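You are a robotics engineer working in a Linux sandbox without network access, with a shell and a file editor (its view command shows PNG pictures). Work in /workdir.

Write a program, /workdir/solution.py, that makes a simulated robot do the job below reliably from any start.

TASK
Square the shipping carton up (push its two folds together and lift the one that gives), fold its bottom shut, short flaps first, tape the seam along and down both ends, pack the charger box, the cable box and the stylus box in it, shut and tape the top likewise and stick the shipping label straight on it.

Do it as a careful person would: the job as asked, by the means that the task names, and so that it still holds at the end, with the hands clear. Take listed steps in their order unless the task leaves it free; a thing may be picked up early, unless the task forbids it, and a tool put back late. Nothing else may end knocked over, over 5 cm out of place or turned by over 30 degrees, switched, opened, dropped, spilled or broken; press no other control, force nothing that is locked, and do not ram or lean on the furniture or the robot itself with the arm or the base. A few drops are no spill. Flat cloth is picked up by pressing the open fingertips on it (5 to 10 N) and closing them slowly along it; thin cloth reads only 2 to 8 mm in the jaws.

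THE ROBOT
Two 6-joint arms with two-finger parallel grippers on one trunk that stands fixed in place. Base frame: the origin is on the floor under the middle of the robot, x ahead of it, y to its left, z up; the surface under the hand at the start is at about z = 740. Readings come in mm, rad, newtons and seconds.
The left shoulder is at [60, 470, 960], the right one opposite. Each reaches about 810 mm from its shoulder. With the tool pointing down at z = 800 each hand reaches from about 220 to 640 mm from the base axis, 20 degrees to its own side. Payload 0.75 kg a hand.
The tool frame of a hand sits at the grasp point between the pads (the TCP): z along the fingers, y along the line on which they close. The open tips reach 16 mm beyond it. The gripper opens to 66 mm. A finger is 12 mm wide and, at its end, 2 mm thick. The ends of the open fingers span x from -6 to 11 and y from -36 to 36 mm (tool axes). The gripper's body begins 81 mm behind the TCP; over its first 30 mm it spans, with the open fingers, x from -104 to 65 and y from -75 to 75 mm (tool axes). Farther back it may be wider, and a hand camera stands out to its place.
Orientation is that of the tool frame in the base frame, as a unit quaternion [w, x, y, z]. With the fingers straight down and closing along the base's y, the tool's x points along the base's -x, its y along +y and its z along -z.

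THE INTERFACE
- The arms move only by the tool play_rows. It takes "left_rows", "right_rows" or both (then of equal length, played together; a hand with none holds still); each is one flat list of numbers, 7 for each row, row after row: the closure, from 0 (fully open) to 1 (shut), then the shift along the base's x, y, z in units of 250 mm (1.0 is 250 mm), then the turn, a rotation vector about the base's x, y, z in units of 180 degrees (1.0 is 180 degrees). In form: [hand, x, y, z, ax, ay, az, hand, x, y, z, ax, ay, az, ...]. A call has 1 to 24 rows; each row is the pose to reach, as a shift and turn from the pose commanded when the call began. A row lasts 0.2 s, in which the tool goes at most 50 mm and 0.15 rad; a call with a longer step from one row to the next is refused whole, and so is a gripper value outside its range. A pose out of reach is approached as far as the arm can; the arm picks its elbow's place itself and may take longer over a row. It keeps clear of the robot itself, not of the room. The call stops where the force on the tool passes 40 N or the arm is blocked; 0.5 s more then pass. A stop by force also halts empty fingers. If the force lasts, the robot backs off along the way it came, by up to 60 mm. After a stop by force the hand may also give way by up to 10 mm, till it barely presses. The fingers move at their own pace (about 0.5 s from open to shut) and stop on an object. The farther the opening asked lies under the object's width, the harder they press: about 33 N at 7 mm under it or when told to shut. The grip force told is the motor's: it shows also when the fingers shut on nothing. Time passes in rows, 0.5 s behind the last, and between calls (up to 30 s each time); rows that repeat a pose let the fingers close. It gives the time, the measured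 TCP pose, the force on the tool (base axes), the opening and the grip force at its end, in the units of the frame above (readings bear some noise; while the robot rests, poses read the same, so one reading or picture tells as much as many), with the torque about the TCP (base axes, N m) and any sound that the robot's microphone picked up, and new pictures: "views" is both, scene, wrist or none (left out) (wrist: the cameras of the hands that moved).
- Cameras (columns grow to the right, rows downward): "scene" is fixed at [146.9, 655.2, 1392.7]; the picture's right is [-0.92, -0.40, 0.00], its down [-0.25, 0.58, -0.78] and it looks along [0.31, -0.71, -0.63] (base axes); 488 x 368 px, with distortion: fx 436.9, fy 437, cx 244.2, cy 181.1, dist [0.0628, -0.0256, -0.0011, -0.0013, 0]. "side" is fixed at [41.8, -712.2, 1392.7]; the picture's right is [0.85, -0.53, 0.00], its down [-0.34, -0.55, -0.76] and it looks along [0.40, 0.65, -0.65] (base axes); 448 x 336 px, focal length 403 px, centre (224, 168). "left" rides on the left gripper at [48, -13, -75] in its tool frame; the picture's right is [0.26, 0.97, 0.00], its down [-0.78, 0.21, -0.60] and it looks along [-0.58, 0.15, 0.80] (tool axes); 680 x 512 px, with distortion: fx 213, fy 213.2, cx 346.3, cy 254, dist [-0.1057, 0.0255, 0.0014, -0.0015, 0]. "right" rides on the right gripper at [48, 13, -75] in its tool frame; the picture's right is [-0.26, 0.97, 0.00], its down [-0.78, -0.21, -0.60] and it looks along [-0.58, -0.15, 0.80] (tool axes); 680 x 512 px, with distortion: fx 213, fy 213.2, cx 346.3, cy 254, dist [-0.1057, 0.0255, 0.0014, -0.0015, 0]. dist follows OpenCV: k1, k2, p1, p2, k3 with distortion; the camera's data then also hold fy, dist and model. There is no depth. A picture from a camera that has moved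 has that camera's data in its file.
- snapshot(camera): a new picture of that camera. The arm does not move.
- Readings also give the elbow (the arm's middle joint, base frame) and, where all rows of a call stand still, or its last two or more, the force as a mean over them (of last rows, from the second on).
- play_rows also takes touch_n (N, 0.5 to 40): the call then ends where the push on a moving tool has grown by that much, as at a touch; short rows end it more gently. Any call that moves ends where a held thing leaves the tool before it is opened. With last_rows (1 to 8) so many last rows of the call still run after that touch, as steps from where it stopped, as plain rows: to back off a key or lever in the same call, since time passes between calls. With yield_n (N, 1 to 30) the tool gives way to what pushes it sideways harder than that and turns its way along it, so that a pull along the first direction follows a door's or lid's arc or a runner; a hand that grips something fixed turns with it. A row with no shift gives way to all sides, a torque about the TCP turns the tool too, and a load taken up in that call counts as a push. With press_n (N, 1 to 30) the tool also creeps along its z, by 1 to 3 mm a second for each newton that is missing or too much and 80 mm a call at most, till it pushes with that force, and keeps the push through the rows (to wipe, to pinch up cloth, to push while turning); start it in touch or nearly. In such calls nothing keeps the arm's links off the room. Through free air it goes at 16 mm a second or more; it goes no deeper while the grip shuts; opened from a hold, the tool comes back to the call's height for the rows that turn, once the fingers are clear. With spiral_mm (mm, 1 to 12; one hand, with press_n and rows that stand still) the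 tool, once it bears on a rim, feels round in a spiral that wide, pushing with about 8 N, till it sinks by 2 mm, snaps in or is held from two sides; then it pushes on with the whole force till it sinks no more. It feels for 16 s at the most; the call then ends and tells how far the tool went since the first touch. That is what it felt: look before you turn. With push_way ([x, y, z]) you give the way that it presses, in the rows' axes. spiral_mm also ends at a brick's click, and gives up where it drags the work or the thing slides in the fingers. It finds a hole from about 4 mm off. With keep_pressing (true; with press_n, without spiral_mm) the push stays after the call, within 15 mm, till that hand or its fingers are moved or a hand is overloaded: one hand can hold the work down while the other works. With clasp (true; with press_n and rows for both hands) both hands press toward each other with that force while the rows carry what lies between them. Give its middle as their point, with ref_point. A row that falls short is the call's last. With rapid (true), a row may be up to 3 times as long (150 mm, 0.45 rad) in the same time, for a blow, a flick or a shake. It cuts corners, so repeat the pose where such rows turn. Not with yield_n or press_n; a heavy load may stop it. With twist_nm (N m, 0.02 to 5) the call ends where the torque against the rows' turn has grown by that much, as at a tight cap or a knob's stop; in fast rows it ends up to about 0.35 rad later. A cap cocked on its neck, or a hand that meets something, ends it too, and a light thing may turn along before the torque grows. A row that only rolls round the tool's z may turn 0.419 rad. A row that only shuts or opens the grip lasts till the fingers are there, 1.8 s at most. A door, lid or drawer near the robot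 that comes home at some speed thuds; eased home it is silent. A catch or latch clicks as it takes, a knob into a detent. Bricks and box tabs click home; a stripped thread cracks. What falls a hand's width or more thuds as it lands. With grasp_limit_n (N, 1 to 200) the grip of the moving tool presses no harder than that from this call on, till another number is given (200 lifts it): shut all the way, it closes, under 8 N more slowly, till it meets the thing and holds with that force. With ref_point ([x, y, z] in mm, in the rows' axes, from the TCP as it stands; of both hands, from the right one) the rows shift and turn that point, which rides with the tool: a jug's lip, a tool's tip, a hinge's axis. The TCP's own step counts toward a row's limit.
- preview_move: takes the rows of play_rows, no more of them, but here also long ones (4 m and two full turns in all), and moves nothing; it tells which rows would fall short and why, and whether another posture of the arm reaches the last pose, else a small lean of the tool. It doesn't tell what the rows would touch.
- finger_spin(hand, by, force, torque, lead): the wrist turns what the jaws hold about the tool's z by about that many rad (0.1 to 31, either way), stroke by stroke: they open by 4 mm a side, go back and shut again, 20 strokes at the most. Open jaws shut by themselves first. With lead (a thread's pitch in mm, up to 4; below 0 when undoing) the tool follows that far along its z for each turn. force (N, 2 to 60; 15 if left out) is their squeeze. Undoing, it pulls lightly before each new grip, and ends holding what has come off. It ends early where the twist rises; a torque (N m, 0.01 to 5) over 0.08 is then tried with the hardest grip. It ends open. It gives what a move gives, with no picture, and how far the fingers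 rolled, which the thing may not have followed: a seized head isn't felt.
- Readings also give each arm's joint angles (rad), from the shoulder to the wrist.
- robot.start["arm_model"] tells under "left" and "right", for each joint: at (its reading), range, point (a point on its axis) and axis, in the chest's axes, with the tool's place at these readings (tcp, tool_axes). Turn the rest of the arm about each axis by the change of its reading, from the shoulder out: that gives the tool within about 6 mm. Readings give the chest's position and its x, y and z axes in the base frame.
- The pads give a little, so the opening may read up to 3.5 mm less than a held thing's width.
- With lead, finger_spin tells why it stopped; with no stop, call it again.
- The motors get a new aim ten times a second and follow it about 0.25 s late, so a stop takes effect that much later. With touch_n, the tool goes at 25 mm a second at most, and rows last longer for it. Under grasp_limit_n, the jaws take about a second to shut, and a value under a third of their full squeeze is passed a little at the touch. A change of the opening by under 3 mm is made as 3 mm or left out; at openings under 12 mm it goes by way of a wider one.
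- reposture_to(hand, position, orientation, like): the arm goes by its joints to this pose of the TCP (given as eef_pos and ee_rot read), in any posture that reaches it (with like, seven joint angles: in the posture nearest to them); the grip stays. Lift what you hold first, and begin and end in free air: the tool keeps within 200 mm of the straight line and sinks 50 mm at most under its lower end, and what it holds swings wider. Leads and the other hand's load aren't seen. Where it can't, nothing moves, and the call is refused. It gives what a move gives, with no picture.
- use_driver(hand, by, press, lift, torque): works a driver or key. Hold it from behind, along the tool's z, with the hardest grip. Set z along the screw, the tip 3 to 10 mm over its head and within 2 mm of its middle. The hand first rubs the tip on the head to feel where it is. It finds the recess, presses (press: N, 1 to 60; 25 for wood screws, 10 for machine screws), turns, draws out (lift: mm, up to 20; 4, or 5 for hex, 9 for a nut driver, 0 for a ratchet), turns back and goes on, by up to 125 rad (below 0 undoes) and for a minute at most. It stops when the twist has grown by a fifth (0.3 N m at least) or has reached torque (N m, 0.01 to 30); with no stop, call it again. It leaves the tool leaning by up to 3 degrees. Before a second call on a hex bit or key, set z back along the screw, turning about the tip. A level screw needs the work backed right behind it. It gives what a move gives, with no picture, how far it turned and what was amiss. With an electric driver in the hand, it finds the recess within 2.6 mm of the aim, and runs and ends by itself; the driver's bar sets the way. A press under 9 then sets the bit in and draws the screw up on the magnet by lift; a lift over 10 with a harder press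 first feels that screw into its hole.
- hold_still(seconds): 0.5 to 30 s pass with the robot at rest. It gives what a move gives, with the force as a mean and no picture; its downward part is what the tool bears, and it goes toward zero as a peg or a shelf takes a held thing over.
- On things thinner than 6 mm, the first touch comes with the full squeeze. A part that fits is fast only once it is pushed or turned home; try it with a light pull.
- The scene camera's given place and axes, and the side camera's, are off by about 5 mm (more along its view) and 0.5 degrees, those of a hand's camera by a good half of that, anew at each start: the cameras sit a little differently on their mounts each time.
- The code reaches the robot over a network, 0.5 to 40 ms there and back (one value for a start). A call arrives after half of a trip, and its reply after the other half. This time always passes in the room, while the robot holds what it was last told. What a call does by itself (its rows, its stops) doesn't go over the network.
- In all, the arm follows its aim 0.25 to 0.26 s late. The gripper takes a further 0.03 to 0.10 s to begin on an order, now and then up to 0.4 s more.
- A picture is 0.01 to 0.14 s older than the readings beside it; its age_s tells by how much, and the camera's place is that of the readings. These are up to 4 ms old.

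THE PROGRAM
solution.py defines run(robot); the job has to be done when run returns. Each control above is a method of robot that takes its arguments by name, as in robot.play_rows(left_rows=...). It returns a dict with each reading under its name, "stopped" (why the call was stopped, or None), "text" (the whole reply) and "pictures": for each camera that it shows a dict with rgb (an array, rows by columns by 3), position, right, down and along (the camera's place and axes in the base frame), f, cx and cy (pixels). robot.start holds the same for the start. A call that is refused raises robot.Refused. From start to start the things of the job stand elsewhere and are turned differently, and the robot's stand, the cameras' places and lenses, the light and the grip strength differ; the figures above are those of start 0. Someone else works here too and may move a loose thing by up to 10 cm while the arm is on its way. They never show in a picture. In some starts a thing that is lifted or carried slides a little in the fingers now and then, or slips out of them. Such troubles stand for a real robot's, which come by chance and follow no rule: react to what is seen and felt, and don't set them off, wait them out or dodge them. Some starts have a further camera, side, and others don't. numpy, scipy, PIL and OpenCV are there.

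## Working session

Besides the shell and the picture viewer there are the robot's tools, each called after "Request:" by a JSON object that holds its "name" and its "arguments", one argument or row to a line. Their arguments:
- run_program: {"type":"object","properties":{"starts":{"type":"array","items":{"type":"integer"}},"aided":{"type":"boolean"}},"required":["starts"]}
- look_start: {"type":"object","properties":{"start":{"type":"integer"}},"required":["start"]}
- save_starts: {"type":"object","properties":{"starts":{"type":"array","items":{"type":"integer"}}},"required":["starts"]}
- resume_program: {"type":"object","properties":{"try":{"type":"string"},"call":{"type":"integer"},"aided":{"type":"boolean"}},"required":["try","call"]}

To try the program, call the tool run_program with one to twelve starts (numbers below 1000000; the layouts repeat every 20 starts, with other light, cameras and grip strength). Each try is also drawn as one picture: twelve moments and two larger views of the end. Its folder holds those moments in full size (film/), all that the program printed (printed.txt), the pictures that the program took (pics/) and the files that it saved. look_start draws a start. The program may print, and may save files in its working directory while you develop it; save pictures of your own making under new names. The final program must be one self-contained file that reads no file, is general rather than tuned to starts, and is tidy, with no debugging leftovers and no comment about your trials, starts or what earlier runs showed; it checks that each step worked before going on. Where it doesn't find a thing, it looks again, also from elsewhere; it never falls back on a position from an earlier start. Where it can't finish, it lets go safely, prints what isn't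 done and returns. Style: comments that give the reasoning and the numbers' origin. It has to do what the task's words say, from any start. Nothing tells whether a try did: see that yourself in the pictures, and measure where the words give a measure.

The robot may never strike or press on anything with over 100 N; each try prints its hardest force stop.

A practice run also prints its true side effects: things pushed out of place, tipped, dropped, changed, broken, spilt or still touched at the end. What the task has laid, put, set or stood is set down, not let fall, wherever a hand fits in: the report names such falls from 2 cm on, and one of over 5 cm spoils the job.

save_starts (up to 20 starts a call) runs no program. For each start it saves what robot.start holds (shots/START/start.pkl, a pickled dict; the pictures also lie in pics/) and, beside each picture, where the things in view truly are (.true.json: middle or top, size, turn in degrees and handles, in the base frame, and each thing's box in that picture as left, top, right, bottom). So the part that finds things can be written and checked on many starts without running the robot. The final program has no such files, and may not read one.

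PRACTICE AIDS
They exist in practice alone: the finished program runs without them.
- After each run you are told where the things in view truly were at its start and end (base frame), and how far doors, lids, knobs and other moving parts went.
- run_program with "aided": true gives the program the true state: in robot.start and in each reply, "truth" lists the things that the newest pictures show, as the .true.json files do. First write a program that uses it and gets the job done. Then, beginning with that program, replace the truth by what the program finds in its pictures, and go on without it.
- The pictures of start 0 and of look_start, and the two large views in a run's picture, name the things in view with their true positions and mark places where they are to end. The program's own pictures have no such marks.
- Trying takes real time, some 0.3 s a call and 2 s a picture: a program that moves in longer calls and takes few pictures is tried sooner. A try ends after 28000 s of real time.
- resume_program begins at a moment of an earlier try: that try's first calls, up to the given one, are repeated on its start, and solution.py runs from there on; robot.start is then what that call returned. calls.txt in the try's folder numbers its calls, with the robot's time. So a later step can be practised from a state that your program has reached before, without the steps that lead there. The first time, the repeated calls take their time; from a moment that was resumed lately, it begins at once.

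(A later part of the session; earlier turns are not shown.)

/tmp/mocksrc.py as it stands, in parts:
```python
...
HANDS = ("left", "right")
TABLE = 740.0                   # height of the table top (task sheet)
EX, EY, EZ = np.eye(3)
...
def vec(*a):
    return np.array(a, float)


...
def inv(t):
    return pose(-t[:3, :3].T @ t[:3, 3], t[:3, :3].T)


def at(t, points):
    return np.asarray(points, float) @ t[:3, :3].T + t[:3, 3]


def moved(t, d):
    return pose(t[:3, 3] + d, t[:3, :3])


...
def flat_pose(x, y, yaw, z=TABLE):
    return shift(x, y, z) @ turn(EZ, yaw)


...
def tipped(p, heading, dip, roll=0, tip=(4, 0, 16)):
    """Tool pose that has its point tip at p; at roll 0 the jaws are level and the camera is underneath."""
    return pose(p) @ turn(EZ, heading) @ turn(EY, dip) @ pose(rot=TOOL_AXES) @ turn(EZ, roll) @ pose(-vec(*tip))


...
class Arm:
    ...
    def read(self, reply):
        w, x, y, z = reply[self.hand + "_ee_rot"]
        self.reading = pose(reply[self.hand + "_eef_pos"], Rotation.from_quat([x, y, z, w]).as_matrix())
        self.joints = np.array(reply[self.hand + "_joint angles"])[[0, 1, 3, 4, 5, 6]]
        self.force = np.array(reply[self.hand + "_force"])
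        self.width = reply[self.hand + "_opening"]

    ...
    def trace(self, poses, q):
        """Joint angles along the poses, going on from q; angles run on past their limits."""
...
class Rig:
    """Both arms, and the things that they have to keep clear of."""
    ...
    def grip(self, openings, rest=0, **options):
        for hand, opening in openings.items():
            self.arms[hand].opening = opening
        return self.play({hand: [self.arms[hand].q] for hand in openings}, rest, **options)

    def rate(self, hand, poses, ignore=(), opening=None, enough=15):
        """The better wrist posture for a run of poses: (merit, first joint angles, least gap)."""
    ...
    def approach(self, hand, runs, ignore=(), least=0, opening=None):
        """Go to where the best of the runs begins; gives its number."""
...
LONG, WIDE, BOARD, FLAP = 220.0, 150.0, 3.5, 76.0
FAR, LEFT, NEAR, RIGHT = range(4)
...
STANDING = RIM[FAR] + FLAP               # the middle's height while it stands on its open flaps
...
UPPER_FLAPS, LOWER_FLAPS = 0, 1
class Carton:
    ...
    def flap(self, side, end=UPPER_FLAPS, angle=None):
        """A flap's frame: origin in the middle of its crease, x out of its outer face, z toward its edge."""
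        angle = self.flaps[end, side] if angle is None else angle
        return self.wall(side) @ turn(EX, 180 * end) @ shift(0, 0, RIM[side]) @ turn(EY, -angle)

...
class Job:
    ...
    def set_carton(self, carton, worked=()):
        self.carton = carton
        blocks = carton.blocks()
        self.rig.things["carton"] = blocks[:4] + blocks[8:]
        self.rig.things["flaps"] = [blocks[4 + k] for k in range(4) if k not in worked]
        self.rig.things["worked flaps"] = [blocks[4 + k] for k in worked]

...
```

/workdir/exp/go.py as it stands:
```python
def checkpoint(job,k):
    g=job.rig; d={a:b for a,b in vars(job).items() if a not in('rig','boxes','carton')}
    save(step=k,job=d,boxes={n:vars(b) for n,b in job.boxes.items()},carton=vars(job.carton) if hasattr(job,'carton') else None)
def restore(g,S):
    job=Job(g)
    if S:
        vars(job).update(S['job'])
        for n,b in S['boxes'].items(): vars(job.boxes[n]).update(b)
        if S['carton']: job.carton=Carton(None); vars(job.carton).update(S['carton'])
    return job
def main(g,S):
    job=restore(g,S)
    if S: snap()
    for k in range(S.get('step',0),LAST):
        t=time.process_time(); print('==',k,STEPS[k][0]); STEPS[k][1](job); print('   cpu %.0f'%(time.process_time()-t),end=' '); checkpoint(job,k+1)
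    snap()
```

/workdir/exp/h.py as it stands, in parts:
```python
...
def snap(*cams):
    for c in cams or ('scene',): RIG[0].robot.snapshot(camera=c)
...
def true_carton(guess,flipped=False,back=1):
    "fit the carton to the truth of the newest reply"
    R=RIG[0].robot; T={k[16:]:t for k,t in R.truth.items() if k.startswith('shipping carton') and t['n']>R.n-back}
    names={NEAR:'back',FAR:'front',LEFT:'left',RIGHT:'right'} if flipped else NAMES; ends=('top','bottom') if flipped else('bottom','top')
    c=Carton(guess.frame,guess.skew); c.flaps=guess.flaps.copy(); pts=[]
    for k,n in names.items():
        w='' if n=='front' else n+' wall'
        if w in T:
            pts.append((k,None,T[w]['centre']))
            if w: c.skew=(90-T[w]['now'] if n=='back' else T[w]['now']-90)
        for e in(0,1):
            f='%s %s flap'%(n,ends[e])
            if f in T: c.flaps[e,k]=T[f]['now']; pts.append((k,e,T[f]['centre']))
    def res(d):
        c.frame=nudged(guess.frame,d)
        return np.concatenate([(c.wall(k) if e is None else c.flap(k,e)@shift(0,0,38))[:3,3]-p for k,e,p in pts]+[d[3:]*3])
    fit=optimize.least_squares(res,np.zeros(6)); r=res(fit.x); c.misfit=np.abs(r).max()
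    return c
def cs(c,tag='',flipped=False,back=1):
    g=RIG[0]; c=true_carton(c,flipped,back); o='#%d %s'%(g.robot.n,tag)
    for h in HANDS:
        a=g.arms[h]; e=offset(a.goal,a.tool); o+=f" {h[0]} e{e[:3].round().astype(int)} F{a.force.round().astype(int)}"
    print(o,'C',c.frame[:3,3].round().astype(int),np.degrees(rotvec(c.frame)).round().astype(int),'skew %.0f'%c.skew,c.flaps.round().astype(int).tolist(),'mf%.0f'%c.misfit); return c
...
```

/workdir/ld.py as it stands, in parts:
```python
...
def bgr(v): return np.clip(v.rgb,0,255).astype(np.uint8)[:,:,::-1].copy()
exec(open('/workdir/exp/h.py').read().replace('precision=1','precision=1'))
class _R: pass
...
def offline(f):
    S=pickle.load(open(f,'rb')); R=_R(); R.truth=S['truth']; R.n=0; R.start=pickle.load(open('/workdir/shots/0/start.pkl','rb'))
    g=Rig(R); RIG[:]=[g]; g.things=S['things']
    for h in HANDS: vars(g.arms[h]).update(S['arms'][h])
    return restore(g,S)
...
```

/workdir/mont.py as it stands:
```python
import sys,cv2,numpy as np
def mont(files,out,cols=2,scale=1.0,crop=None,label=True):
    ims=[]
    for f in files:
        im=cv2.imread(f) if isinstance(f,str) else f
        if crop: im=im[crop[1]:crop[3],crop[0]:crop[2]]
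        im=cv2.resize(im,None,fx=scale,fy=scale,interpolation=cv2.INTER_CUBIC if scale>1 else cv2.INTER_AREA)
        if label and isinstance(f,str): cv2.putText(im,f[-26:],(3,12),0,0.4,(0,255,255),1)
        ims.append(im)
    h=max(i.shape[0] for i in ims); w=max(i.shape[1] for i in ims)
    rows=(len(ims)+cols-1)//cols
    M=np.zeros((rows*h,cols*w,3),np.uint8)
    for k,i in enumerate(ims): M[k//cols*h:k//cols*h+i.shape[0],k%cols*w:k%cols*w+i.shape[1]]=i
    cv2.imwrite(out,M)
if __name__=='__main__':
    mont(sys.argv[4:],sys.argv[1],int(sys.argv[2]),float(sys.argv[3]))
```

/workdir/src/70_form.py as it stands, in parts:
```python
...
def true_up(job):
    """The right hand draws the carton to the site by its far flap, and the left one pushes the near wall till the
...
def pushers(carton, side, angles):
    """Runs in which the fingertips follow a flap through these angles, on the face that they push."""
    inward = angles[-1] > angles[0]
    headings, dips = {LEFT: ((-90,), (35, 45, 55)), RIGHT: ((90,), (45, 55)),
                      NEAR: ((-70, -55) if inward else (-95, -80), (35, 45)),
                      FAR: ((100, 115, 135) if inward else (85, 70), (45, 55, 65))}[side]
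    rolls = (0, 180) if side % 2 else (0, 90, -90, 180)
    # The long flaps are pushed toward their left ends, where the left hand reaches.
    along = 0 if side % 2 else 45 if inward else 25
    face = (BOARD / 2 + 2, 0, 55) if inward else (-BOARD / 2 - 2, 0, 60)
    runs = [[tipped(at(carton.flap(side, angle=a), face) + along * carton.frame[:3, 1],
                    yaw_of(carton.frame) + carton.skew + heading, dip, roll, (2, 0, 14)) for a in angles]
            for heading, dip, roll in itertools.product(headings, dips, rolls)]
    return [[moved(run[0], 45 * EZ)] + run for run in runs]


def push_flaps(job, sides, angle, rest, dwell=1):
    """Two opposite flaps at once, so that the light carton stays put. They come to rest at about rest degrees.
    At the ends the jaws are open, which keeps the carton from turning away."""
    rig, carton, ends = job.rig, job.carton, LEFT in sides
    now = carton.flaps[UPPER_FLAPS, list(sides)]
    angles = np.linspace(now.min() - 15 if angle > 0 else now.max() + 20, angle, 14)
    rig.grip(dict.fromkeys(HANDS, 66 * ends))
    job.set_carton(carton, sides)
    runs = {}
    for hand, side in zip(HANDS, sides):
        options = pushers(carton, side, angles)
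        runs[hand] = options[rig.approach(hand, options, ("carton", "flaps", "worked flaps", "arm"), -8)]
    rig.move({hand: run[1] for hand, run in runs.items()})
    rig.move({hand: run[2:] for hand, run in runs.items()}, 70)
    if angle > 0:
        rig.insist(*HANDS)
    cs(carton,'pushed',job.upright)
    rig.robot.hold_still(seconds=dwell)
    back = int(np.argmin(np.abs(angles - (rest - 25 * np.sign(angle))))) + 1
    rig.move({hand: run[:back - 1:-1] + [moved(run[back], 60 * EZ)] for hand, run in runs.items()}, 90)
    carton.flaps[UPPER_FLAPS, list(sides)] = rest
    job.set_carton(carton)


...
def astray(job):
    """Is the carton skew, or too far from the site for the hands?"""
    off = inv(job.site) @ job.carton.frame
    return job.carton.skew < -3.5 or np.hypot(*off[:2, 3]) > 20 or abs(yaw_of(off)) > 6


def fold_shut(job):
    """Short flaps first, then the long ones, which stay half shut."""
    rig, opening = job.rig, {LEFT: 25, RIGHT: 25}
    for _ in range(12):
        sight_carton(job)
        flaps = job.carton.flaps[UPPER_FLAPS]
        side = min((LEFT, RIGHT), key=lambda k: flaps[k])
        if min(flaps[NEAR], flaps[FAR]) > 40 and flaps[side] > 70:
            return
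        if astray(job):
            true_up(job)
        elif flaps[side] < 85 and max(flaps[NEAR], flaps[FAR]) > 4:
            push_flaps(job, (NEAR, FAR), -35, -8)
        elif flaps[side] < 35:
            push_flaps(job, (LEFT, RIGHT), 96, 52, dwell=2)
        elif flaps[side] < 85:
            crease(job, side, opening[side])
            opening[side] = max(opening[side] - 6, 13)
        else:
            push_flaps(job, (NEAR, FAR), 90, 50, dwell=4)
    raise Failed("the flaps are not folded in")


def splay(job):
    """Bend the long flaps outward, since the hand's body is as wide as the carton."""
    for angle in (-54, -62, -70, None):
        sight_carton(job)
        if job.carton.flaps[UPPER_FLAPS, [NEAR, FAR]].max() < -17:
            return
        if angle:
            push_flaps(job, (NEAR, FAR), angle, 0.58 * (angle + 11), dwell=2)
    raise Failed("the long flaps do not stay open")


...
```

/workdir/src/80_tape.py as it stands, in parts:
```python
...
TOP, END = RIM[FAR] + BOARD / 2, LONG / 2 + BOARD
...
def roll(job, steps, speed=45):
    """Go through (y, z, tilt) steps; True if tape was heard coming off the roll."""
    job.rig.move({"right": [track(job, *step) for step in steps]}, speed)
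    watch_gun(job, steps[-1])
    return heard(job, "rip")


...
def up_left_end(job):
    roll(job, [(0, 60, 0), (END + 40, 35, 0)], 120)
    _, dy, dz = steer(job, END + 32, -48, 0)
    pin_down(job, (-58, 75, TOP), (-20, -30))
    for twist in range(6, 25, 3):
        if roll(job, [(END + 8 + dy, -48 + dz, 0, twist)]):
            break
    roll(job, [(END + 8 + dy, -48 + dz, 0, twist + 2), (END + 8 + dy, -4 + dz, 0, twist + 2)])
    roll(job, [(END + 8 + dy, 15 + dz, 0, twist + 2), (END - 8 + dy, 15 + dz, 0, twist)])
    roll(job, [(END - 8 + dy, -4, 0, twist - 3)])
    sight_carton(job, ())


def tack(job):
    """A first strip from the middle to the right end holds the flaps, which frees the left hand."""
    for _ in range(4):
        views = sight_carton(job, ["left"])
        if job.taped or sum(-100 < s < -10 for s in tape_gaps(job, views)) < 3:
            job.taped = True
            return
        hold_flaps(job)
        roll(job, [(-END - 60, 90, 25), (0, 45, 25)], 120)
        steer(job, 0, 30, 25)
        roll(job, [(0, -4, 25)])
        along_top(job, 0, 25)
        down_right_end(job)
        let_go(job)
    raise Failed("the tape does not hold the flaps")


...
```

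View /workdir/v/a.png

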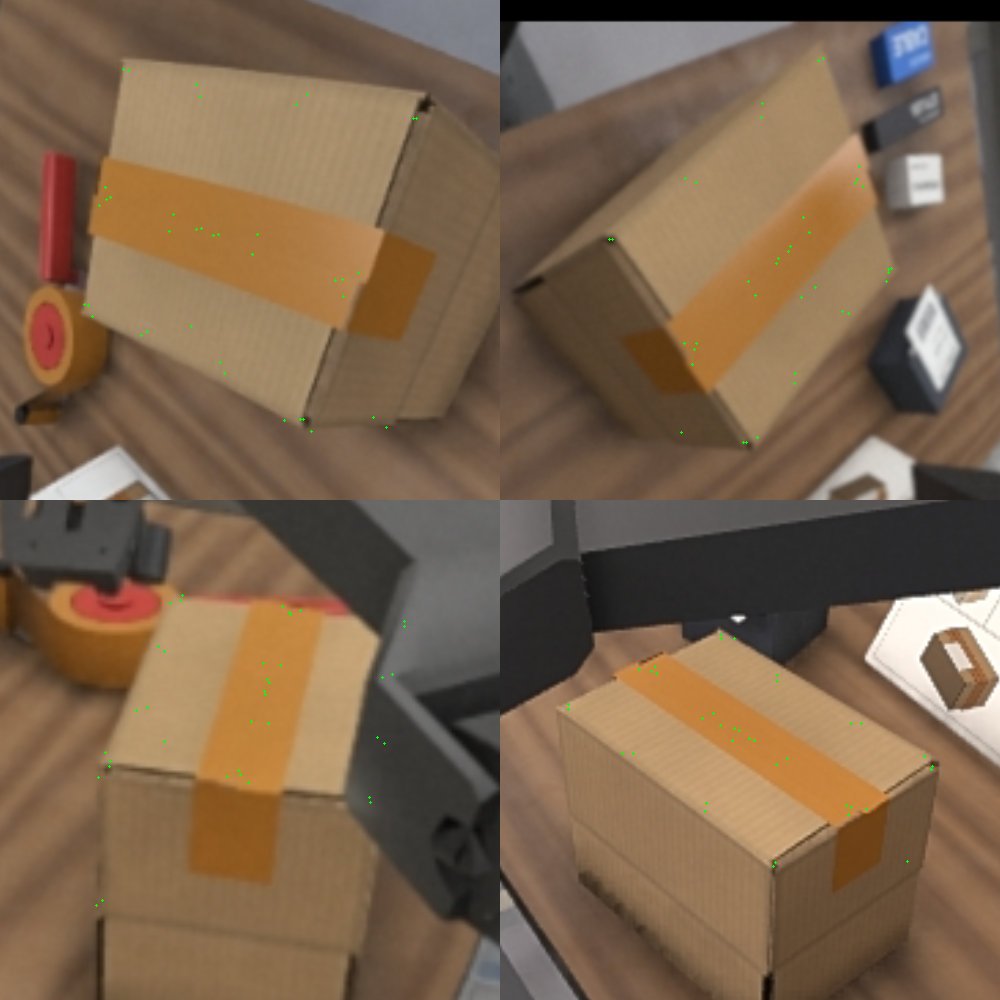

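```bash
cd /workdir && python3 - <<'E'
p='src/70_form.py'; s=open(p).read()
s=s.replace('''                      NEAR: ((-70, -55) if inward else (-95, -80), (35, 45)),
                      FAR: ((100, 115, 135) if inward else (85, 70), (45, 55, 65))}[side]
    rolls = (0, 180) if side % 2 else (0, 90, -90, 180)
    # The long flaps are pushed toward their left ends, where the left hand reaches.
    along = 0 if side % 2 else 45 if inward else 25
''','''                      NEAR: ((-70, -55) if inward else (-95, -85), (35, 45)),
                      FAR: ((100, 115, 135), (45, 55, 65)) if inward else ((0,), (60, 70, 80))}[side]
    rolls = (0, 90, -90, 180) if side == NEAR or side == FAR and inward else (0, 180)
    # The long flaps are pushed toward their left ends, where the left hand reaches and its body clears the short flap.
    along = 0 if side % 2 else 45 if inward else 74
''')
s=s.replace('''    At the ends the jaws are open, which keeps the carton from turning away."""''','''    Jaws that lie open along a flap keep the carton from turning away."""''')
s=s.replace('''    rig.grip(dict.fromkeys(HANDS, 66 * ends))
''','''    rig.grip({"left": 66 * ends, "right": 66 if ends else 50 * (angle < 0)})
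''')
s=s.replace('''        runs[hand] = options[rig.approach(hand, options, ("carton", "flaps", "worked flaps", "arm"), -8)]''',
'''        skip = ("carton", "worked flaps") + ("flaps", "arm") * (angle > 0)
        runs[hand] = options[rig.approach(hand, options, skip, -8)]''')
open(p,'w').write(s)
E
cat > /tmp/sp.py <<'E'
import sys; sys.path.insert(0,'/workdir')
from ld import *
job=offline('runs/082_start0/state_394.pkl'); rig=job.rig
for x in (385,401):
  for z in (TOP,STANDING):
    c=Carton(flat_pose(x,-212,10,TABLE+z)); c.flaps[1]=90*(z==TOP); job.set_carton(c,(NEAR,FAR))
    rig.arms['left'].opening=0; rig.arms['right'].opening=50; rig.arms['right'].q=vec(0.35,-0.35,1.75,0,1.65,0.35)
    for hand,side in zip(HANDS,(NEAR,FAR)):
        o=pushers(c,side,np.linspace(20,-62,14)); R=[rig.rate(hand,r,('carton','worked flaps')) for r in o]
        print(x,z,hand,[(round(r[0]),round(r[2])) if r[1] is not None else '-' for r in R])
        k=max(range(len(R)),key=lambda k:R[k][0])
        if hand=='left': rig.arms['left'].q=rig.arms['left'].trace(o[k][:2],R[k][1])[-1]
E
python3 /tmp/sp.py
```

```text
385 52.25 left [(-2, -7), (-4, -7), (-1, -6), (4, 0), (3, -2), (0, -4), (2, -4), (9, 5), '-', '-', '-', '-', (4, -2), (1, -4), (1, -4), '-']
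385 52.25 right [(-16, -22), (-15, -20), (-11, -17), (-11, -16), (-1, -7), (-9, -14)]
385 126.5 left [(-1, -7), (-2, -7), (0, -6), (7, 0), (4, -2), (1, -4), (3, -4), (12, 5), (-1, -7), (-1, -6), (0, -7), (0, 0), (4, -2), (1, -4), (2, -4), '-']
385 126.5 right [(-16, -22), (-15, -20), (-11, -17), (-11, -16), (-1, -7), (-9, -14)]
401 52.25 left [(-2, -7), (-4, -7), (0, -6), (6, 0), (4, -2), (1, -4), (3, -4), (12, 5), '-', '-', '-', '-', (4, -2), (1, -4), (2, -4), (6, 5)]
401 52.25 right [(-16, -22), (-15, -20), (-11, -17), (-11, -16), (-1, -7), (-9, -14)]
401 126.5 left [(-1, -7), (-2, -7), (0, -6), (7, 0), (2, -2), (0, -4), (1, -4), (11, 5), (-1, -7), (-1, -6), (0, -7), (4, 0), (4, -2), (1, -4), (2, -4), '-']
401 126.5 right [(-16, -22), (-15, -20), (-11, -17), (-11, -16), (-4, -7), (-11, -14)]
```

```bash
cd /workdir && cat > /tmp/sp.py <<'E'
import sys; sys.path.insert(0,'/workdir')
from ld import *
job=offline('runs/082_start0/state_394.pkl'); rig=job.rig
c=Carton(flat_pose(385,-212,10,TABLE+TOP)); c.flaps[1]=90; job.set_carton(c,(NEAR,FAR))
rig.arms['left'].opening=0; rig.arms['right'].opening=50
def runs(side,along,h,d,r,a0=12):
    run=[tipped(at(c.flap(side,angle=a),(-BOARD/2-2,0,60))+along*c.frame[:3,1],10+h,d,r,(2,0,14)) for a in np.linspace(a0,-62,8)]
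    return [moved(run[0],45*EZ)]+run
for al,h,d,r in itertools.product((74,84),(-95,-88),(45,55),(0,180)):
    rig.arms['right'].q=vec(0.35,-0.35,1.75,0,1.65,0.35)
    R=rig.rate('left',runs(NEAR,al,h,d,r),('carton','worked flaps')); print('left',al,h,d,r,np.round((R[0],R[2])))
    if R[1] is None: continue
    rig.arms['left'].q=rig.arms['left'].trace(runs(NEAR,al,h,d,r)[:2],R[1])[-1]
    print('    ',[(ar,dd,rr,round(rig.rate('right',o,('carton','worked flaps','arm'))[2]),round(rig.rate('right',o,('carton','worked flaps','flaps'))[2])) for ar in(66,) for dd in(70,80,88) for rr in(0,180) for o in [runs(FAR,ar,0,dd,rr)] if rig.rate('right',o,('carton','worked flaps','arm'))[1] is not None])
E
python3 /tmp/sp.py
```

```text
left 74 -95 45 0 [5. 0.]
     [(66, 70, 0, 7, -10), (66, 70, 180, 8, -20), (66, 80, 0, 8, 6), (66, 80, 180, 9, -16), (66, 88, 0, 9, 17), (66, 88, 180, 9, -7)]
left 74 -95 45 180 [12.  6.]
     [(66, 70, 0, 7, -1), (66, 70, 180, 8, -7), (66, 80, 0, 8, 10), (66, 80, 180, 9, -7), (66, 88, 0, 9, 21), (66, 88, 180, 9, 0)]
left 74 -95 55 0 [9. 6.]
     [(66, 70, 0, 7, -21), (66, 70, 180, 8, -35), (66, 80, 0, 8, -2), (66, 80, 180, 9, -34), (66, 88, 0, 9, 4), (66, 88, 180, 9, -19)]
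left 74 -95 55 180 [17. 12.]
     [(66, 70, 0, 7, -14), (66, 70, 180, 8, -25), (66, 80, 0, 8, 3), (66, 80, 180, 9, -25), (66, 88, 0, 9, 15), (66, 88, 180, 9, -15)]
left 74 -88 45 0 [6. 1.]
     [(66, 70, 0, 7, 0), (66, 70, 180, 8, -16), (66, 80, 0, 8, 16), (66, 80, 180, 9, -14), (66, 88, 0, 9, 28), (66, 88, 180, 9, -5)]
left 74 -88 45 180 [10.  6.]
     [(66, 70, 0, 7, 3), (66, 70, 180, 8, -4), (66, 80, 0, 8, 15), (66, 80, 180, 9, -5), (66, 88, 0, 9, 25), (66, 88, 180, 9, 3)]
left 74 -88 55 0 [11.  6.]
     [(66, 70, 0, 7, -13), (66, 70, 180, 8, -34), (66, 80, 0, 8, 6), (66, 80, 180, 9, -34), (66, 88, 0, 9, 13), (66, 88, 180, 9, -19)]
left 74 -88 55 180 [12. 12.]
     [(66, 70, 0, 7, -6), (66, 70, 180, 8, -20), (66, 80, 0, 8, 7), (66, 80, 180, 9, -23), (66, 88, 0, 9, 20), (66, 88, 180, 9, -12)]
left 84 -95 45 0 [-1. -6.]
     [(66, 70, 0, 7, -4), (66, 70, 180, 8, -12), (66, 80, 0, 8, 11), (66, 80, 180, 9, -7), (66, 88, 0, 9, 23), (66, 88, 180, 9, 0)]
left 84 -95 45 180 [ 5. -1.]
     [(66, 70, 0, 7, 6), (66, 70, 180, 8, 1), (66, 80, 0, 8, 16), (66, 80, 180, 9, 3), (66, 88, 0, 9, 26), (66, 88, 180, 9, 9)]
left 84 -95 55 0 [ 4. -1.]
     [(66, 70, 0, 7, -17), (66, 70, 180, 8, -29), (66, 80, 0, 8, 1), (66, 80, 180, 9, -28), (66, 88, 0, 9, 14), (66, 88, 180, 9, -15)]
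left 84 -95 55 180 [10.  4.]
     [(66, 70, 0, 7, -8), (66, 70, 180, 8, -17), (66, 80, 0, 8, 7), (66, 80, 180, 9, -15), (66, 88, 0, 9, 20), (66, 88, 180, 9, -7)]
left 84 -88 45 0 [-0. -6.]
     [(66, 70, 0, 7, 6), (66, 70, 180, 8, -7), (66, 80, 0, 8, 21), (66, 80, 180, 9, -5), (66, 88, 0, 9, 32), (66, 88, 180, 9, 2)]
left 84 -88 45 180 [ 3. -1.]
     [(66, 70, 0, 7, 10), (66, 70, 180, 8, 5), (66, 80, 0, 8, 20), (66, 80, 180, 9, 5), (66, 88, 0, 9, 30), (66, 88, 180, 9, 12)]
left 84 -88 55 0 [ 5. -1.]
     [(66, 70, 0, 7, -8), (66, 70, 180, 8, -28), (66, 80, 0, 8, 9), (66, 80, 180, 9, -28), (66, 88, 0, 9, 22), (66, 88, 180, 9, -15)]
left 84 -88 55 180 [5. 5.]
     [(66, 70, 0, 7, -1), (66, 70, 180, 8, -11), (66, 80, 0, 8, 10), (66, 80, 180, 9, -13), (66, 88, 0, 9, 22), (66, 88, 180, 9, -5)]
```

```bash
cd /workdir && python3 - <<'E'
p='src/70_form.py'; s=open(p).read()
s=s.replace('''NEAR: ((-70, -55) if inward else (-95, -85), (35, 45)),''','''NEAR: ((-70, -55), (35, 45)) if inward else ((-95, -88), (45, 52)),''')
s=s.replace("else ((0,), (60, 70, 80))}[side]","else ((0,), (70, 80, 88))}[side]")
s=s.replace("45 if inward else 74","45 if inward else 68")
s=s.replace("50 * (angle < 0)","46 * (angle < 0)")
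s=s.replace("now.max() + 20, angle, 14)","now.max() + 14, angle, 14)")
s=s.replace('''        if angle:
            push_flaps(job, (NEAR, FAR), angle, 0.58 * (angle + 11), dwell=2)
''','''        if astray(job):
            true_up(job)
        elif angle:
            push_flaps(job, (NEAR, FAR), angle, 0.58 * (angle + 11), dwell=2)
''').replace("for angle in (-54, -62, -70, None):","for angle in (-54, -58, -62, -66, -70, None):")
open(p,'w').write(s)
E
./go 13 runs/082_start0/state_394.pkl; tail -3 runs/082_start0/calls.txt; grep -n "^394\|^ *394" runs/082_start0/calls.txt; ls runs/082_start0
```

```text
422 784.9 s play_rows
423 788.0 s play_rows
424 790.5 s hold_still
394:394 732.3 s play_rows
calls.txt
data.pkl
film
film.png
log.pkl
out.txt
pics
printed.txt
solution.py
state_349.pkl
state_394.pkl
```

Request:
{"name": "resume_program", "arguments": {
  "try": "082_start0",
  "call": 394,
  "aided": true
}}

```text
start 0: the program ran to its end; ended at 1333 s after 357 calls; force stops 0; side effects: ship carton back top is still touched; ship gun is still touched; picture: runs/083_start0/film.png
truly, at the start (base frame, mm): shipping carton middle [375.0, -110.0, 742.0], turned -92.0 degrees; charger box middle [419.0, 226.0, 758.0], turned 76.0 degrees; shipping carton inside top [331.0, -108.0, 818.0], turned -92.0 degrees; cable box middle [403.0, 78.0, 752.0], turned -49.0 degrees; stylus box middle [281.0, 178.0, 751.0], turned -80.0 degrees; shipping label middle [585.0, 111.0, 815.0], turned -67.0 degrees; shipping carton left bottom flap middle [292.0, -72.0, 748.0], turned to 0.0 degrees (shut 90.0, open 0.0); shipping carton front bottom flap middle [287.0, -107.0, 742.0], turned to 0.0 degrees (shut 90.0, open 0.0); shipping carton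 left wall middle [377.0, -75.0, 748.0], turned to 2.0 degrees (shut 90.0, open 0.0); shipping carton back bottom flap middle [281.0, -257.0, 751.0], turned to 0.0 degrees (shut 90.0, open 0.0); shipping carton back wall middle [369.0, -260.0, 751.0], turned to 178.0 degrees (shut 90.0, open 0.0); shipping carton left top flap middle [461.0, -78.0, 748.0], turned to 0.0 degrees (shut 90.0, open 0.0); shipping carton right bottom flap middle [283.0, -292.0, 744.0], turned to -0.0 degrees (shut 90.0, open 0.0); shipping carton front top flap middle [464.0, -114.0, 742.0], turned to 0.0 degrees (shut 90.0, open 0.0); shipping carton right wall middle [368.0, -295.0, 744.0], turned to 2.0 degrees (shut 90.0, open 0.0); shipping carton back top flap middle [458.0, -263.0, 751.0], turned to 0.0 degrees (shut 90.0, open 0.0)
truly, at the end (base frame, mm): shipping carton middle [471.0, -198.0, 792.0], turned -79.0 degrees; shipping label middle [585.0, 111.0, 815.0], turned -67.0 degrees; shipping carton left top flap middle [383.0, -142.0, 839.0], turned to 90.3 degrees (shut 90.0, open 0.0); shipping carton back top flap middle [359.0, -224.0, 843.0], turned to 90.3 degrees (shut 90.0, open 0.0); shipping carton left wall middle [375.0, -105.0, 792.0], turned to 88.1 degrees (shut 90.0, open 0.0); shipping carton back wall middle [321.0, -231.0, 792.0], turned to 91.9 degrees (shut 90.0, open 0.0); red tape gun middle [365.0, -63.0, 997.0], turned -73.0 degrees; shipping carton front top flap middle [434.0, -205.0, 843.0], turned to 90.3 degrees (shut 90.0, open 0.0); shipping carton back bottom flap middle [359.0, -224.0, 742.0], turned to 90.0 degrees (shut 90.0, open 0.0); shipping carton right top flap middle [409.0, -287.0, 839.0], turned to 90.7 degrees (shut 90.0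, open 0.0); shipping carton right wall middle [417.0, -324.0, 792.0], turned to 88.1 degrees (shut 90.0, open 0.0); label feeder middle [609.0, 121.0, 777.0], turned -67.0 degrees
truly, parts that move: shipping carton left bottom flap turns from 90 (shut) to 0 (open) degrees: 0 at the start, 0 to 90.7 on the way, 89.7 at the end; shipping carton front bottom flap turns from 90 (shut) to 0 (open) degrees: 0 at the start, 0 to 90.4 on the way, 90.1 at the end; shipping carton left wall turns from 90 (shut) to 0 (open) degrees: 2 at the start, 2 to 88.2 on the way, 88.1 at the end; shipping carton back bottom flap turns from 90 (shut) to 0 (open) degrees: 0 at the start, 0 to 90.4 on the way, 90 at the end; shipping carton back wall turns from 90 (shut) to 0 (open) degrees: 178 at the start, 91.8 to 178 on the way, 91.9 at the end; shipping carton left top flap turns from 90 (shut) to 0 (open) degrees: 0 at the start, -0.2 to 149 on the way, 90.3 at the end; shipping carton right bottom flap turns from 90 (shut) to 0 (open) degrees: -0 at the start, -0 to 91.2 on the way, 89.7 at the end; shipping carton front top flap turns from 90 (shut) to 0 (open) degrees: 0 at the start, -47.4 to 90.3 on the way, 90.3 at the end
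EXC
```

```bash
cd /workdir && cat > oo <<'E'
#!/bin/bash
# oo [RUN] : condensed log
cd /workdir; D=${1:-$(ls -d runs/* | tail -1)}; echo $D; grep -v "share\|approach\|'steer'\|sight_hold\|~~~\|\^\^\^" $D/out.txt | cut -c1-220
E
chmod +x oo; ./oo
```

```text
runs/083_start0
== 7 opening the top
#7 sight_carton [ 382. -208.  792.] y10 err [ 4 -2  0  0  0 -1] skew 1 (-2) [1 2 2 4] ([0 0 1 6])
#15 pushed l e[19  4  6] F[8 0 8] r e[-5  6  6] F[-22 -15   2] C [ 385 -202  792] [ 0  0 14] skew -2 [[-46, 0, -40, 6], [90, 90, 90, 90]] mf4
#23 sight_carton [ 386. -205.  792.] y12 err [ 4 -1  0  0  0 -1] skew 1 (-2) [-22   2 -19   7] ([-24   0 -21   6])
   cpu 2 saved at 417
== 8 packing
#28 sight_carton [ 386. -205.  792.] y12 err [ 4 -1  0  0  0 -1] skew 1 (-2) [-21   2 -19   7] ([-24   0 -21   6])
   carry left stylus box (10, 1) 0 merits 9 15 [320.   0.]
#32 sight_box err 3 8 0.7 (160, 32, 22)
#35 sight_box err 3 8 0.6 (160, 32, 22)
#48 sight_carton [ 386. -204.  792.] y12 err [ 5 -1  0  0  0 -1] skew 1 (-2) [-22   1 -19   7] ([-24   0 -21   6])
   carry right stylus box (-10, 1) 0 merits 14 6 [ 361. -209.]
#53 sight_box err 6 5 -0.1 (160, 32, 22)
#58 sight_box err 6 5 -0.1 (160, 32, 22)
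#74 sight_carton [ 387. -204.  792.] y12 err [ 6  0  0  0  0 -2] skew 1 (-2) [-22   3 -19   6] ([-24   0 -21   6])
   carry left cable box (0, 1) 0 merits 14 15 [320.   0.]
#78 sight_box err 3 8 0.1 (96, 45, 24)
#80 sight_box err 3 8 0.0 (96, 45, 24)
#96 sight_carton [ 387. -204.  792.] y12 err [ 5 -1  0  0  0 -1] skew 1 (-2) [-22   1 -19   6] ([-24   0 -21   6])
   carry right cable box (10, -1) 0 merits 13 6 [ 412. -199.]
#101 sight_box err -5 4 -0.4 (96, 45, 24)
#103 sight_box err -4 4 -0.6 (96, 45, 24)
#119 sight_carton [ 386. -204.  792.] y12 err [ 5  0  0  0  0 -2] skew 2 (-2) [-22   2 -19   6] ([-24   0 -21   6])
   carry left charger box (0, 1) 0 merits 15 15 [320.   0.]
#123 sight_box err -2 -9 0.8 (80, 52, 36)
#127 sight_box err -2 -9 0.8 (80, 52, 36)
#143 sight_carton [ 386. -204.  792.] y12 err [ 5 -1  0  0  0 -1] skew 1 (-2) [-22   2 -19   6] ([-24   0 -21   6])
   carry right charger box (10, -1) 0 merits 13 11 [ 386. -204.]
#148 sight_box err 6 -3 0.3 (80, 52, 36)
#153 sight_box err 5 -3 0.1 (80, 52, 36)
   cpu 13 saved at 557
== 9 folding the top shut
#170 sight_carton [ 385. -206.  792.] y12 err [ 4 -2  0  0  0 -1] skew 1 (-2) [-21   2 -18   6] ([-24   0 -21   6])
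#179 pushed l e[ 0 -4 10] F[ 3 -5  8] r e[-1  2  1] F[0 2 8] C [ 383 -204  792] [ 0  0 12] skew -2 [[-24, 103, -21, 99], [90, 90, 90, 90]] mf4
#187 sight_carton [ 387. -207.  792.] y11 err [ 4 -3  0  0  0 -1] skew 1 (-2) [-22  59 -18  56] ([-24  58 -21  56])
#192 down l e[ 0  2 -1] F[ 6 -4  2] r e[2 2 2] F[2 2 9] C [ 383 -204  792] [ 0  0 12] skew -2 [[-24, 58, -21, 138], [90, 90, 90, 90]] mf4
  #193 STOP stopped in row 1 (right hand): the held thing left the tool; the commanded pose is now the measured one
#193 pinched l e[0 0 0] F[-1  0 -1] r e[0 0 0] F[-3  0 -1] C [ 385 -215  792] [ 0  0 12] skew -2 [[-24, 58, -21, 150], [90, 90, 90, 90]] mf5
#202 sight_carton [ 389. -217.  792.] y12 err [ 4 -3  0  0  0 -1] skew 2 (-2) [-22  58 -18  91] ([-24  58 -20  91])
#209 down l e[-2  1 -2] F[ 4 -3  2] r e[ 1 -1  4] F[ -9 -12   7] C [ 385 -213  792] [ 0  0 12] skew -2 [[-24, 135, -20, 91], [90, 90, 90, 90]] mf4
#210 pinched l e[-2  1 -2] F[ 5 -2  2] r e[0 3 4] F[-6 -7  5] C [ 383 -204  792] [ 0  0 13] skew -2 [[-24, 147, -20, 91], [90, 90, 90, 90]] mf4
#219 sight_carton [ 387. -207.  792.] y12 err [ 4 -4  0  0  0 -1] skew 2 (-2) [-22  90 -18  91] ([-24  90 -20  91])
  #229 SLID shipping carton [458.0, -186.0, 792.0] -79.0 -> [508.0, -184.0, 792.0] -85.0 since 228
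#230 pushed l e[-4 -6 11] F[-2 -7 11] r e[ 3  4 10] F[ 4  1 14] C [ 432 -193  792] [0 0 6] skew -2 [[76, 90, 10, 91], [90, 90, 90, 90]] mf5
#238 sight_carton [ 425. -199.  792.] y0 err [-7 -5  0  0  0 -6] skew 6 (-2) [38 91 -1 92] ([43 90  8 91])
  #246 SLID shipping carton [508.0, -184.0, 792.0] -85.0 -> [463.0, -190.0, 792.0] -76.0 since 245
#258 sight_carton [ 388. -217.  792.] y12 err [ 4 -4  0  0  0  0] skew 2 (-2) [42 91  8 91] ([43 90  8 91])
#268 pushed l e[ 3 -6 23] F[ 0 -4 10] r e[4 1 3] F[15  5  0] C [ 395 -213  792] [ 0  0 11] skew -2 [[90, 90, 90, 91], [90, 90, 90, 90]] mf5
#276 sight_carton [ 399. -216.  792.] y11 err [ 4 -3  0  0  0 -1] skew 2 (-2) [52 92 51 92] ([52 90 51 91])
   cpu 8 saved at 670
== 10 taping the top
#282 sight_gun err -0 -6 -0.4
#297 sight_carton [ 399. -217.  792.] y11 err [ 5 -4  0  0  0 -1] skew 2 (-2) [51 91 51 92] ([52 90 51 91])
#302 (0, 45, 25) roller [-4. -6. 33.] phi 24 lean -0 play -1 e [ 1. -2. -5.] C [ 395. -213.] 12 
#309 (0, -4, 25) roller [ 7. 13. 11.] phi 29 lean 2 play 0 e [ 4.  0. 10.] C [ 395. -213.] 12 rip
#310 (-109, -4, 10) roller [  4. -84.  11.] phi 16 lean 2 play 3 e [ 0.  2. 12.] C [ 395. -213.] 12 rip, rip
#312 (-115, -4, 10) roller [   8. -105.   11.] phi 12 lean 3 play 2 e [-0.  4. 14.] C [ 395. -213.] 12 
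#314 (-139, 4, 78) roller [  -6. -144.  -13.] phi 75 lean 0 play -0 e [-1.  1. -3.] C [ 395. -213.] 12 
#321 (-112, 0, 78) roller [   2. -126.  -19.] phi 74 lean 2 play -3 e [-0. -6. -4.] C [ 395. -213.] 12 rip
#322 (-112, -45, 78) roller [   5. -125.  -63.] phi 74 lean 3 play -3 e [ 0. -5. -1.] C [ 395. -213.] 12 rip, snap, rip
#323 (-243, -45, 40) roller [  -2. -256.  -58.] phi 37 lean 2 play -4 e [-1.  0. -8.] C [ 395. -213.] 12 snap
#324 (-223, 60, 20) roller [  -5. -240.   50.] phi 17 lean 0 play -4 e [ 1. -1. -9.] C [ 395. -213.] 12 
#331 sight_carton [ 398. -216.  792.] y11 err [ 3 -4  0  0  0 -1] skew 2 (-2) [ 16 -55  86  90] ([90 90 90 91])
#333 (153, 35, 0) roller [  1. 143.  30.] phi -3 lean 0 play -3 e [-0.  0. -7.] C [ 395. -213.] 12 
#346 (121, -35, 0, 6) roller [ -4. 127. -45.] phi -1 lean -0 play 2 e [-2.  4. -9.] C [ 396. -215.] 12 rip
#347 (121, 8, 0, 8) roller [ -6. 122.   4.] phi -2 lean -1 play 3 e [-5.  3. -4.] C [ 396. -215.] 12 
#348 (105, 27, 0, 6) roller [ 1. 98. 17.] phi -3 lean -0 play 1 e [  1.   2. -11.] C [ 396. -215.] 12 
#349 (105, -4, 0, 3) roller [  0. 102.  12.] phi -1 lean -0 play -1 e [ 1. -2. 15.] C [ 396. -215.] 12 snap, rip
Traceback (most recent call last):
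  File "solution.py", line 2213, in run
    try: main(g,S)
  File "solution.py", line 2270, in main
    t=time.process_time(); print('==',k,STEPS[k][0]); STEPS[k][1](job); print('   cpu %.0f'%(time.process_time()-t),end=' '); checkpoint(job,k+1)
  File "solution.py", line 1989, in tape
    up_left_end(job)
  File "solution.py", line 1962, in up_left_end
    sight_carton(job, ())
  File "solution.py", line 2303, in g
    try: r=f(job,*a)
  File "solution.py", line 1293, in sight_carton
    raise Failed("the carton is not found")
<run_path>.Failed: the carton is not found
```

```bash
cd /workdir && python3 - <<'E'
p='exp/h.py'; s=open(p).read()
s=s.replace("if w: c.skew=(90-T[w]['now'] if n=='back' else T[w]['now']-90)","if w: c.skew=(90-T[w]['now'] if n=='back' else T[w]['now']-90)*(-1 if flipped else 1)")
open(p,'w').write(s)
p='src/80_tape.py'; s=open(p).read()
s=s.replace('''            job.taped = True
            return
''','''            job.taped, job.carton.flaps[UPPER_FLAPS] = True, 90
            return job.set_carton(job.carton)
''')
s=s.replace('''    for twist in range(6, 25, 3):
        if roll(job, [(END + 8 + dy, -48 + dz, 0, twist)]):
            break
    roll(job, [(END + 8 + dy, -48 + dz, 0, twist + 2), (END + 8 + dy, -4 + dz, 0, twist + 2)])
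    roll(job, [(END + 8 + dy, 15 + dz, 0, twist + 2), (END - 8 + dy, 15 + dz, 0, twist)])
''','''    for twist in range(6, 25, 3):
        if roll(job, [(END + 8 + dy, -48 + dz, 0, twist)]):
            break
    for harder in (4, 7, 10):
        if roll(job, [(END + 8 + dy, z + dz, 0, twist + harder) for z in (-48, -12)], 30):
            break
    roll(job, [(END + 8 + dy, -4 + dz, 0, twist + harder), (END + 8 + dy, 15 + dz, 0, twist), (END - 8 + dy, 15 + dz, 0, twist - 3)])
''').replace("roll(job, [(END - 8 + dy, -4, 0, twist - 3)])","roll(job, [(END - 8 + dy, -4, 0, twist - 4)])")
open(p,'w').write(s)
E
cat > exp/x3.py <<'E'
import inspect
_move=Rig.move
def move(self,w,speed=100,**o):
    if len(w)==2 and speed==70 and JOB and JOB[0].carton.flaps[0,1]>80:
        for k in range(len(w['left'])):
            _move(self,{h:w[h][k] for h in w},speed,**o); snap('scene','side','left'); c=cs(JOB[0].carton,str(k),True,4)
            print('     tips',[at(inv(c.frame)@self.arms[h].tool,(2,0,14)).round() for h in HANDS])
    else: _move(self,w,speed,**o)
Rig.move=move
JOB=[]; _restore=restore
def restore(g,S):
    JOB.append(_restore(g,S)); return JOB[0]
E
MORE=exp/x3.py ./go 10 runs/083_start0/state_557.pkl
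```

```text
(no output)
```

Request:
{"name": "resume_program", "arguments": {
  "try": "083_start0",
  "call": 557,
  "aided": true
}}

```text
start 0: the program ran to its end; ended at 1445 s after 471 calls; force stops 0; side effects: none; picture: runs/084_start0/film.png
truly, at the start (base frame, mm): shipping carton middle [375.0, -110.0, 742.0], turned -92.0 degrees; charger box middle [419.0, 226.0, 758.0], turned 76.0 degrees; shipping carton inside top [331.0, -108.0, 818.0], turned -92.0 degrees; cable box middle [403.0, 78.0, 752.0], turned -49.0 degrees; stylus box middle [281.0, 178.0, 751.0], turned -80.0 degrees; shipping label middle [585.0, 111.0, 815.0], turned -67.0 degrees; shipping carton left bottom flap middle [292.0, -72.0, 748.0], turned to 0.0 degrees (shut 90.0, open 0.0); shipping carton front bottom flap middle [287.0, -107.0, 742.0], turned to 0.0 degrees (shut 90.0, open 0.0); shipping carton left wall middle [377.0, -75.0, 748.0], turned to 2.0 degrees (shut 90.0, open 0.0); shipping carton back bottom flap middle [281.0, -257.0, 751.0], turned to 0.0 degrees (shut 90.0, open 0.0); shipping carton back wall middle [369.0, -260.0, 751.0], turned to 178.0 degrees (shut 90.0, open 0.0); shipping carton left top flap middle [461.0, -78.0, 748.0], turned to 0.0 degrees (shut 90.0, open 0.0); shipping carton right bottom flap middle [283.0, -292.0, 744.0], turned to -0.0 degrees (shut 90.0, open 0.0); shipping carton front top flap middle [464.0, -114.0, 742.0], turned to 0.0 degrees (shut 90.0, open 0.0); shipping carton right wall middle [368.0, -295.0, 744.0], turned to 2.0 degrees (shut 90.0, open 0.0); shipping carton back top flap middle [458.0, -263.0, 751.0], turned to 0.0 degrees (shut 90.0, open 0.0)
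truly, at the end (base frame, mm): shipping carton middle [506.0, -213.0, 792.0], turned -101.0 degrees; charger box middle [456.0, -203.0, 773.0], turned -12.0 degrees; shipping carton inside top [430.0, -199.0, 748.0], turned -101.0 degrees; cable box middle [293.0, 262.0, 752.0], turned -91.0 degrees; stylus box middle [398.0, -190.0, 758.0], turned -102.0 degrees; shipping label middle [585.0, 111.0, 815.0], turned -67.0 degrees; shipping carton back top flap middle [357.0, -190.0, 881.0], turned to 4.4 degrees (shut 90.0, open 0.0); shipping carton front top flap middle [478.0, -208.0, 869.0], turned to 47.7 degrees (shut 90.0, open 0.0); shipping carton left top flap middle [445.0, -129.0, 839.0], turned to 90.1 degrees (shut 90.0, open 0.0); shipping carton right top flap middle [415.0, -274.0, 839.0], turned to 90.1 degrees (shut 90.0, open 0.0); shipping carton back wall middle [354.0, -189.0, 793.0], turned to 91.9 degrees (shut 90.0, open 0.0); shipping carton left wall middle [451.0, -91.0, 792.0], turned to 88.1 degrees (shut 90.0, open 0.0); shipping carton left bottom flap middle [445.0, -129.0, 746.0], turned to 89.7 degrees (shut 90.0, open 0.0); shipping carton back bottom flap middle [391.0, -197.0, 742.0], turned to 90.0 degrees (shut 90.0, open 0.0); shipping carton front bottom flap middle [468.0, -206.0, 742.0], turned to 90.0 degrees (shut 90.0, open 0.0); shipping carton right wall middle [409.0, -311.0, 792.0], turned to 88.1 degrees (shut 90.0, open 0.0)
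truly, parts that move: shipping carton left bottom flap turns from 90 (shut) to 0 (open) degrees: 0 at the start, 0 to 90 on the way, 89.7 at the end; shipping carton front bottom flap turns from 90 (shut) to 0 (open) degrees: 0 at the start, 0 to 90.3 on the way, 90 at the end; shipping carton left wall turns from 90 (shut) to 0 (open) degrees: 2 at the start, 2 to 88.1 on the way, 88.1 at the end; shipping carton back bottom flap turns from 90 (shut) to 0 (open) degrees: 0 at the start, 0 to 90.2 on the way, 90 at the end; shipping carton back wall turns from 90 (shut) to 0 (open) degrees: 178 at the start, 91.9 to 178 on the way, 91.9 at the end; shipping carton left top flap turns from 90 (shut) to 0 (open) degrees: 0 at the start, -0.2 to 149.6 on the way, 90.1 at the end; shipping carton right bottom flap turns from 90 (shut) to 0 (open) degrees: -0 at the start, -0 to 90 on the way, 89.7 at the end; shipping carton front top flap turns from 90 (shut) to 0 (open) degrees: 0 at the start, -47.4 to 81.9 on the way, 47.7 at the end
EXC
```

```bash
cd /workdir && ./oo | sed 's/, \[90, 90, 90, 90\]//' | sed -n 8,52p | cut -c1-170; ./oo | tail -8
```

```text
  #30 STOP stopped in row 1 (right hand): the held thing left the tool; the commanded pose is now the measured one
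#30 pinched l e[0 0 0] F[ 0  0 -2] r e[0 0 0] F[-2  0 -1] C [ 385 -215  792] [ 0  0 12] skew 2 [[-24, 57, -20, 149]] mf1
#39 sight_carton [ 389. -218.  792.] y12 err [ 4 -3  0  0  0  0] skew 2 (2) [-22  58 -18  90] ([-24  57 -20  91])
#44 down l e[-3  1 -2] F[ 6 -2  3] r e[1 1 3] F[-10 -12   6] C [ 385 -215  792] [ 0  0 11] skew 2 [[-24, 140, -20, 91]] mf1
  #45 SLID charger box [400.0, -214.0, 776.0] 11.0 -> [397.0, -198.0, 776.0] 12.0 since 44
#45 pinched l e[-3  1 -2] F[ 5 -3  2] r e[0 4 2] F[-8 -8  5] C [ 383 -204  792] [ 0  0 12] skew 2 [[-24, 148, -20, 91]] mf1
#54 sight_carton [ 387. -207.  792.] y11 err [ 4 -4  0  0  0  0] skew 2 (2) [-22  89 -18  90] ([-24  91 -20  91])
#68 0 l e[-1  0  0] F[ 0  0 -7] r e[0 1 0] F[20  7 -2] C [ 389 -203  800] [-1  6 11] skew 2 [[-30, 90, -20, 90]] mf1
     tips [array([-118.,   38.,   78.]), array([ 92.,  44., 100.])]
#72 1 l e[-2  0  1] F[-1  0 -7] r e[ 0  0 -1] F[20  7 -3] C [ 387 -203  796] [ 0  3 11] skew 2 [[-29, 90, -18, 90]] mf1
     tips [array([-106.,   38.,   93.]), array([ 90.,  43., 102.])]
#76 2 l e[-3 -1  1] F[-2  2 -6] r e[ 1 -1 -1] F[20  7 -2] C [ 389 -202  795] [ 0  2 10] skew 2 [[-23, 90, -14, 90]] mf1
     tips [array([-99.,  34.,  99.]), array([ 80.,  43., 104.])]
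#80 3 l e[-6 -2  4] F[-4  4 -1] r e[ 2 -1  2] F[20  5 -2] C [ 389 -201  795] [ 0  2 10] skew 2 [[-17, 90, -10, 90]] mf1
     tips [array([-93.,  33., 104.]), array([ 72.,  43., 107.])]
#84 4 l e[-7 -2  1] F[-9 18  1] r e[ 2 -1  4] F[18  6  1] C [ 388 -201  793] [ 0  0 10] skew 2 [[-14, 90, 0, 90]] mf1
     tips [array([-81.,  33., 105.]), array([ 67.,  42., 109.])]
#88 5 l e[-8 -3  2] F[-8 19  0] r e[ 4 -1  8] F[19  7  2] C [ 388 -201  792] [0 0 9] skew 2 [[-9, 90, 7, 90]] mf1
     tips [array([-72.,  33., 105.]), array([ 60.,  42., 111.])]
#92 6 l e[-9 -5  4] F[-9 18  1] r e[ 5  0 13] F[18  6  6] C [ 388 -201  792] [0 0 9] skew 2 [[-4, 90, 12, 90]] mf1
     tips [array([-65.,  32., 104.]), array([ 53.,  43., 112.])]
#96 7 l e[-11  -6   8] F[-10  17   4] r e[ 5  0 17] F[16  4  9] C [ 388 -201  792] [0 0 9] skew 2 [[3, 90, 18, 90]] mf1
     tips [array([-59.,  31., 102.]), array([ 45.,  43., 111.])]
#100 8 l e[-15  -8  11] F[-11  17   5] r e[ 7  1 23] F[14  3 14] C [ 388 -201  792] [0 0 9] skew 2 [[7, 90, 22, 90]] mf1
     tips [array([-56.,  29.,  99.]), array([ 40.,  43., 111.])]
#104 9 l e[-17 -11  16] F[-13  14   7] r e[ 9  1 29] F[11  1 19] C [ 388 -201  792] [0 0 9] skew 2 [[11, 90, 27, 90]] mf1
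     tips [array([-53.,  27.,  96.]), array([ 36.,  43., 110.])]
  #105 SLID shipping carton [463.0, -186.0, 792.0] -81.0 -> [485.0, -182.0, 792.0] -82.0 since 104
#108 10 l e[-10  -9  16] F[ 0 -4  6] r e[ 4  3 21] F[ 1  0 15] C [ 415 -193  797] [0 4 7] skew 2 [[50, 90, 8, 90]] mf1
     tips [array([-77.,  22.,  78.]), array([-9., 41., 88.])]
  #109 SLID shipping carton [491.0, -182.0, 792.0] -83.0 -> [506.0, -183.0, 792.0] -86.0 since 108
#112 11 l e[-3 -2  5] F[-1 -5  5] r e[0 2 7] F[ 2  1 11] C [ 429 -191  792] [0 0 4] skew 2 [[65, 90, 7, 90]] mf1
     tips [array([-76.,  24.,  69.]), array([-26.,  40.,  70.])]
#116 12 l e[-3 -1  2] F[-3  3  5] r e[1 2 6] F[3 1 9] C [ 432 -191  792] [0 0 4] skew 2 [[74, 90, 8, 90]] mf1
     tips [array([-76.,  25.,  56.]), array([-30.,  39.,  60.])]
#117 pushed l e[-5 -3  5] F[-6  7  8] r e[ 3  4 11] F[ 7  4 14] C [ 432 -191  792] [0 0 4] skew 2 [[76, 90, 8, 90]] mf1
#125 sight_carton [ 428. -196.  792.] y0 err [-4 -4  0  0  0 -3] skew 5 (2) [39 89  9 91] ([43 90  4 90])
  #132 SLID shipping carton [509.0, -184.0, 792.0] -86.0 -> [464.0, -192.0, 792.0] -77.0 since 131
  #132 SLID charger box [450.0, -187.0, 775.0] 3.0 -> [407.0, -204.0, 775.0] 13.0 since 131
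#144 sight_carton [ 388. -217.  792.] y11 err [ 3 -3  0  0  0  0] skew 2 (2) [42 89  4 90] ([43 90  4 90])
#154 0 l e[1 0 2] F[-3 12  2] r e[ 0  1 -3] F[19  6 -2] C [ 384 -214  792] [ 0  0 11] skew 2 [[43, 90, 4, 90]] mf1
     tips [array([-79.,  39., 107.]), array([ 86.,  44., 102.])]
#158 1 l e[ 0 -1  2] F[-3 16  2] r e[-1  1 -3] F[19  6 -3] C [ 384 -214  792] [ 0  0 11] skew 2 [[43, 90, 4, 90]] mf1
     tips [array([-74.,  38., 108.]), array([ 78.,  45., 103.])]
#162 2 l e[0 0 3] F[-5 15  2] r e[-1  1 -3] F[19  6 -4] C [ 390 -214  792] [ 0  0 10] skew 2 [[43, 90, 5, 90]] mf0
Traceback (most recent call last):
  File "solution.py", line 2215, in run
    try: main(g,S)
  File "solution.py", line 2272, in main
    t=time.process_time(); print('==',k,STEPS[k][0]); STEPS[k][1](job); print('   cpu %.0f'%(time.process_time()-t),end=' '); checkpoint(job,k+1)
  File "solution.py", line 1718, in fold_shut
    raise Failed("the flaps are not folded in")
<run_path>.Failed: the flaps are not folded in
```

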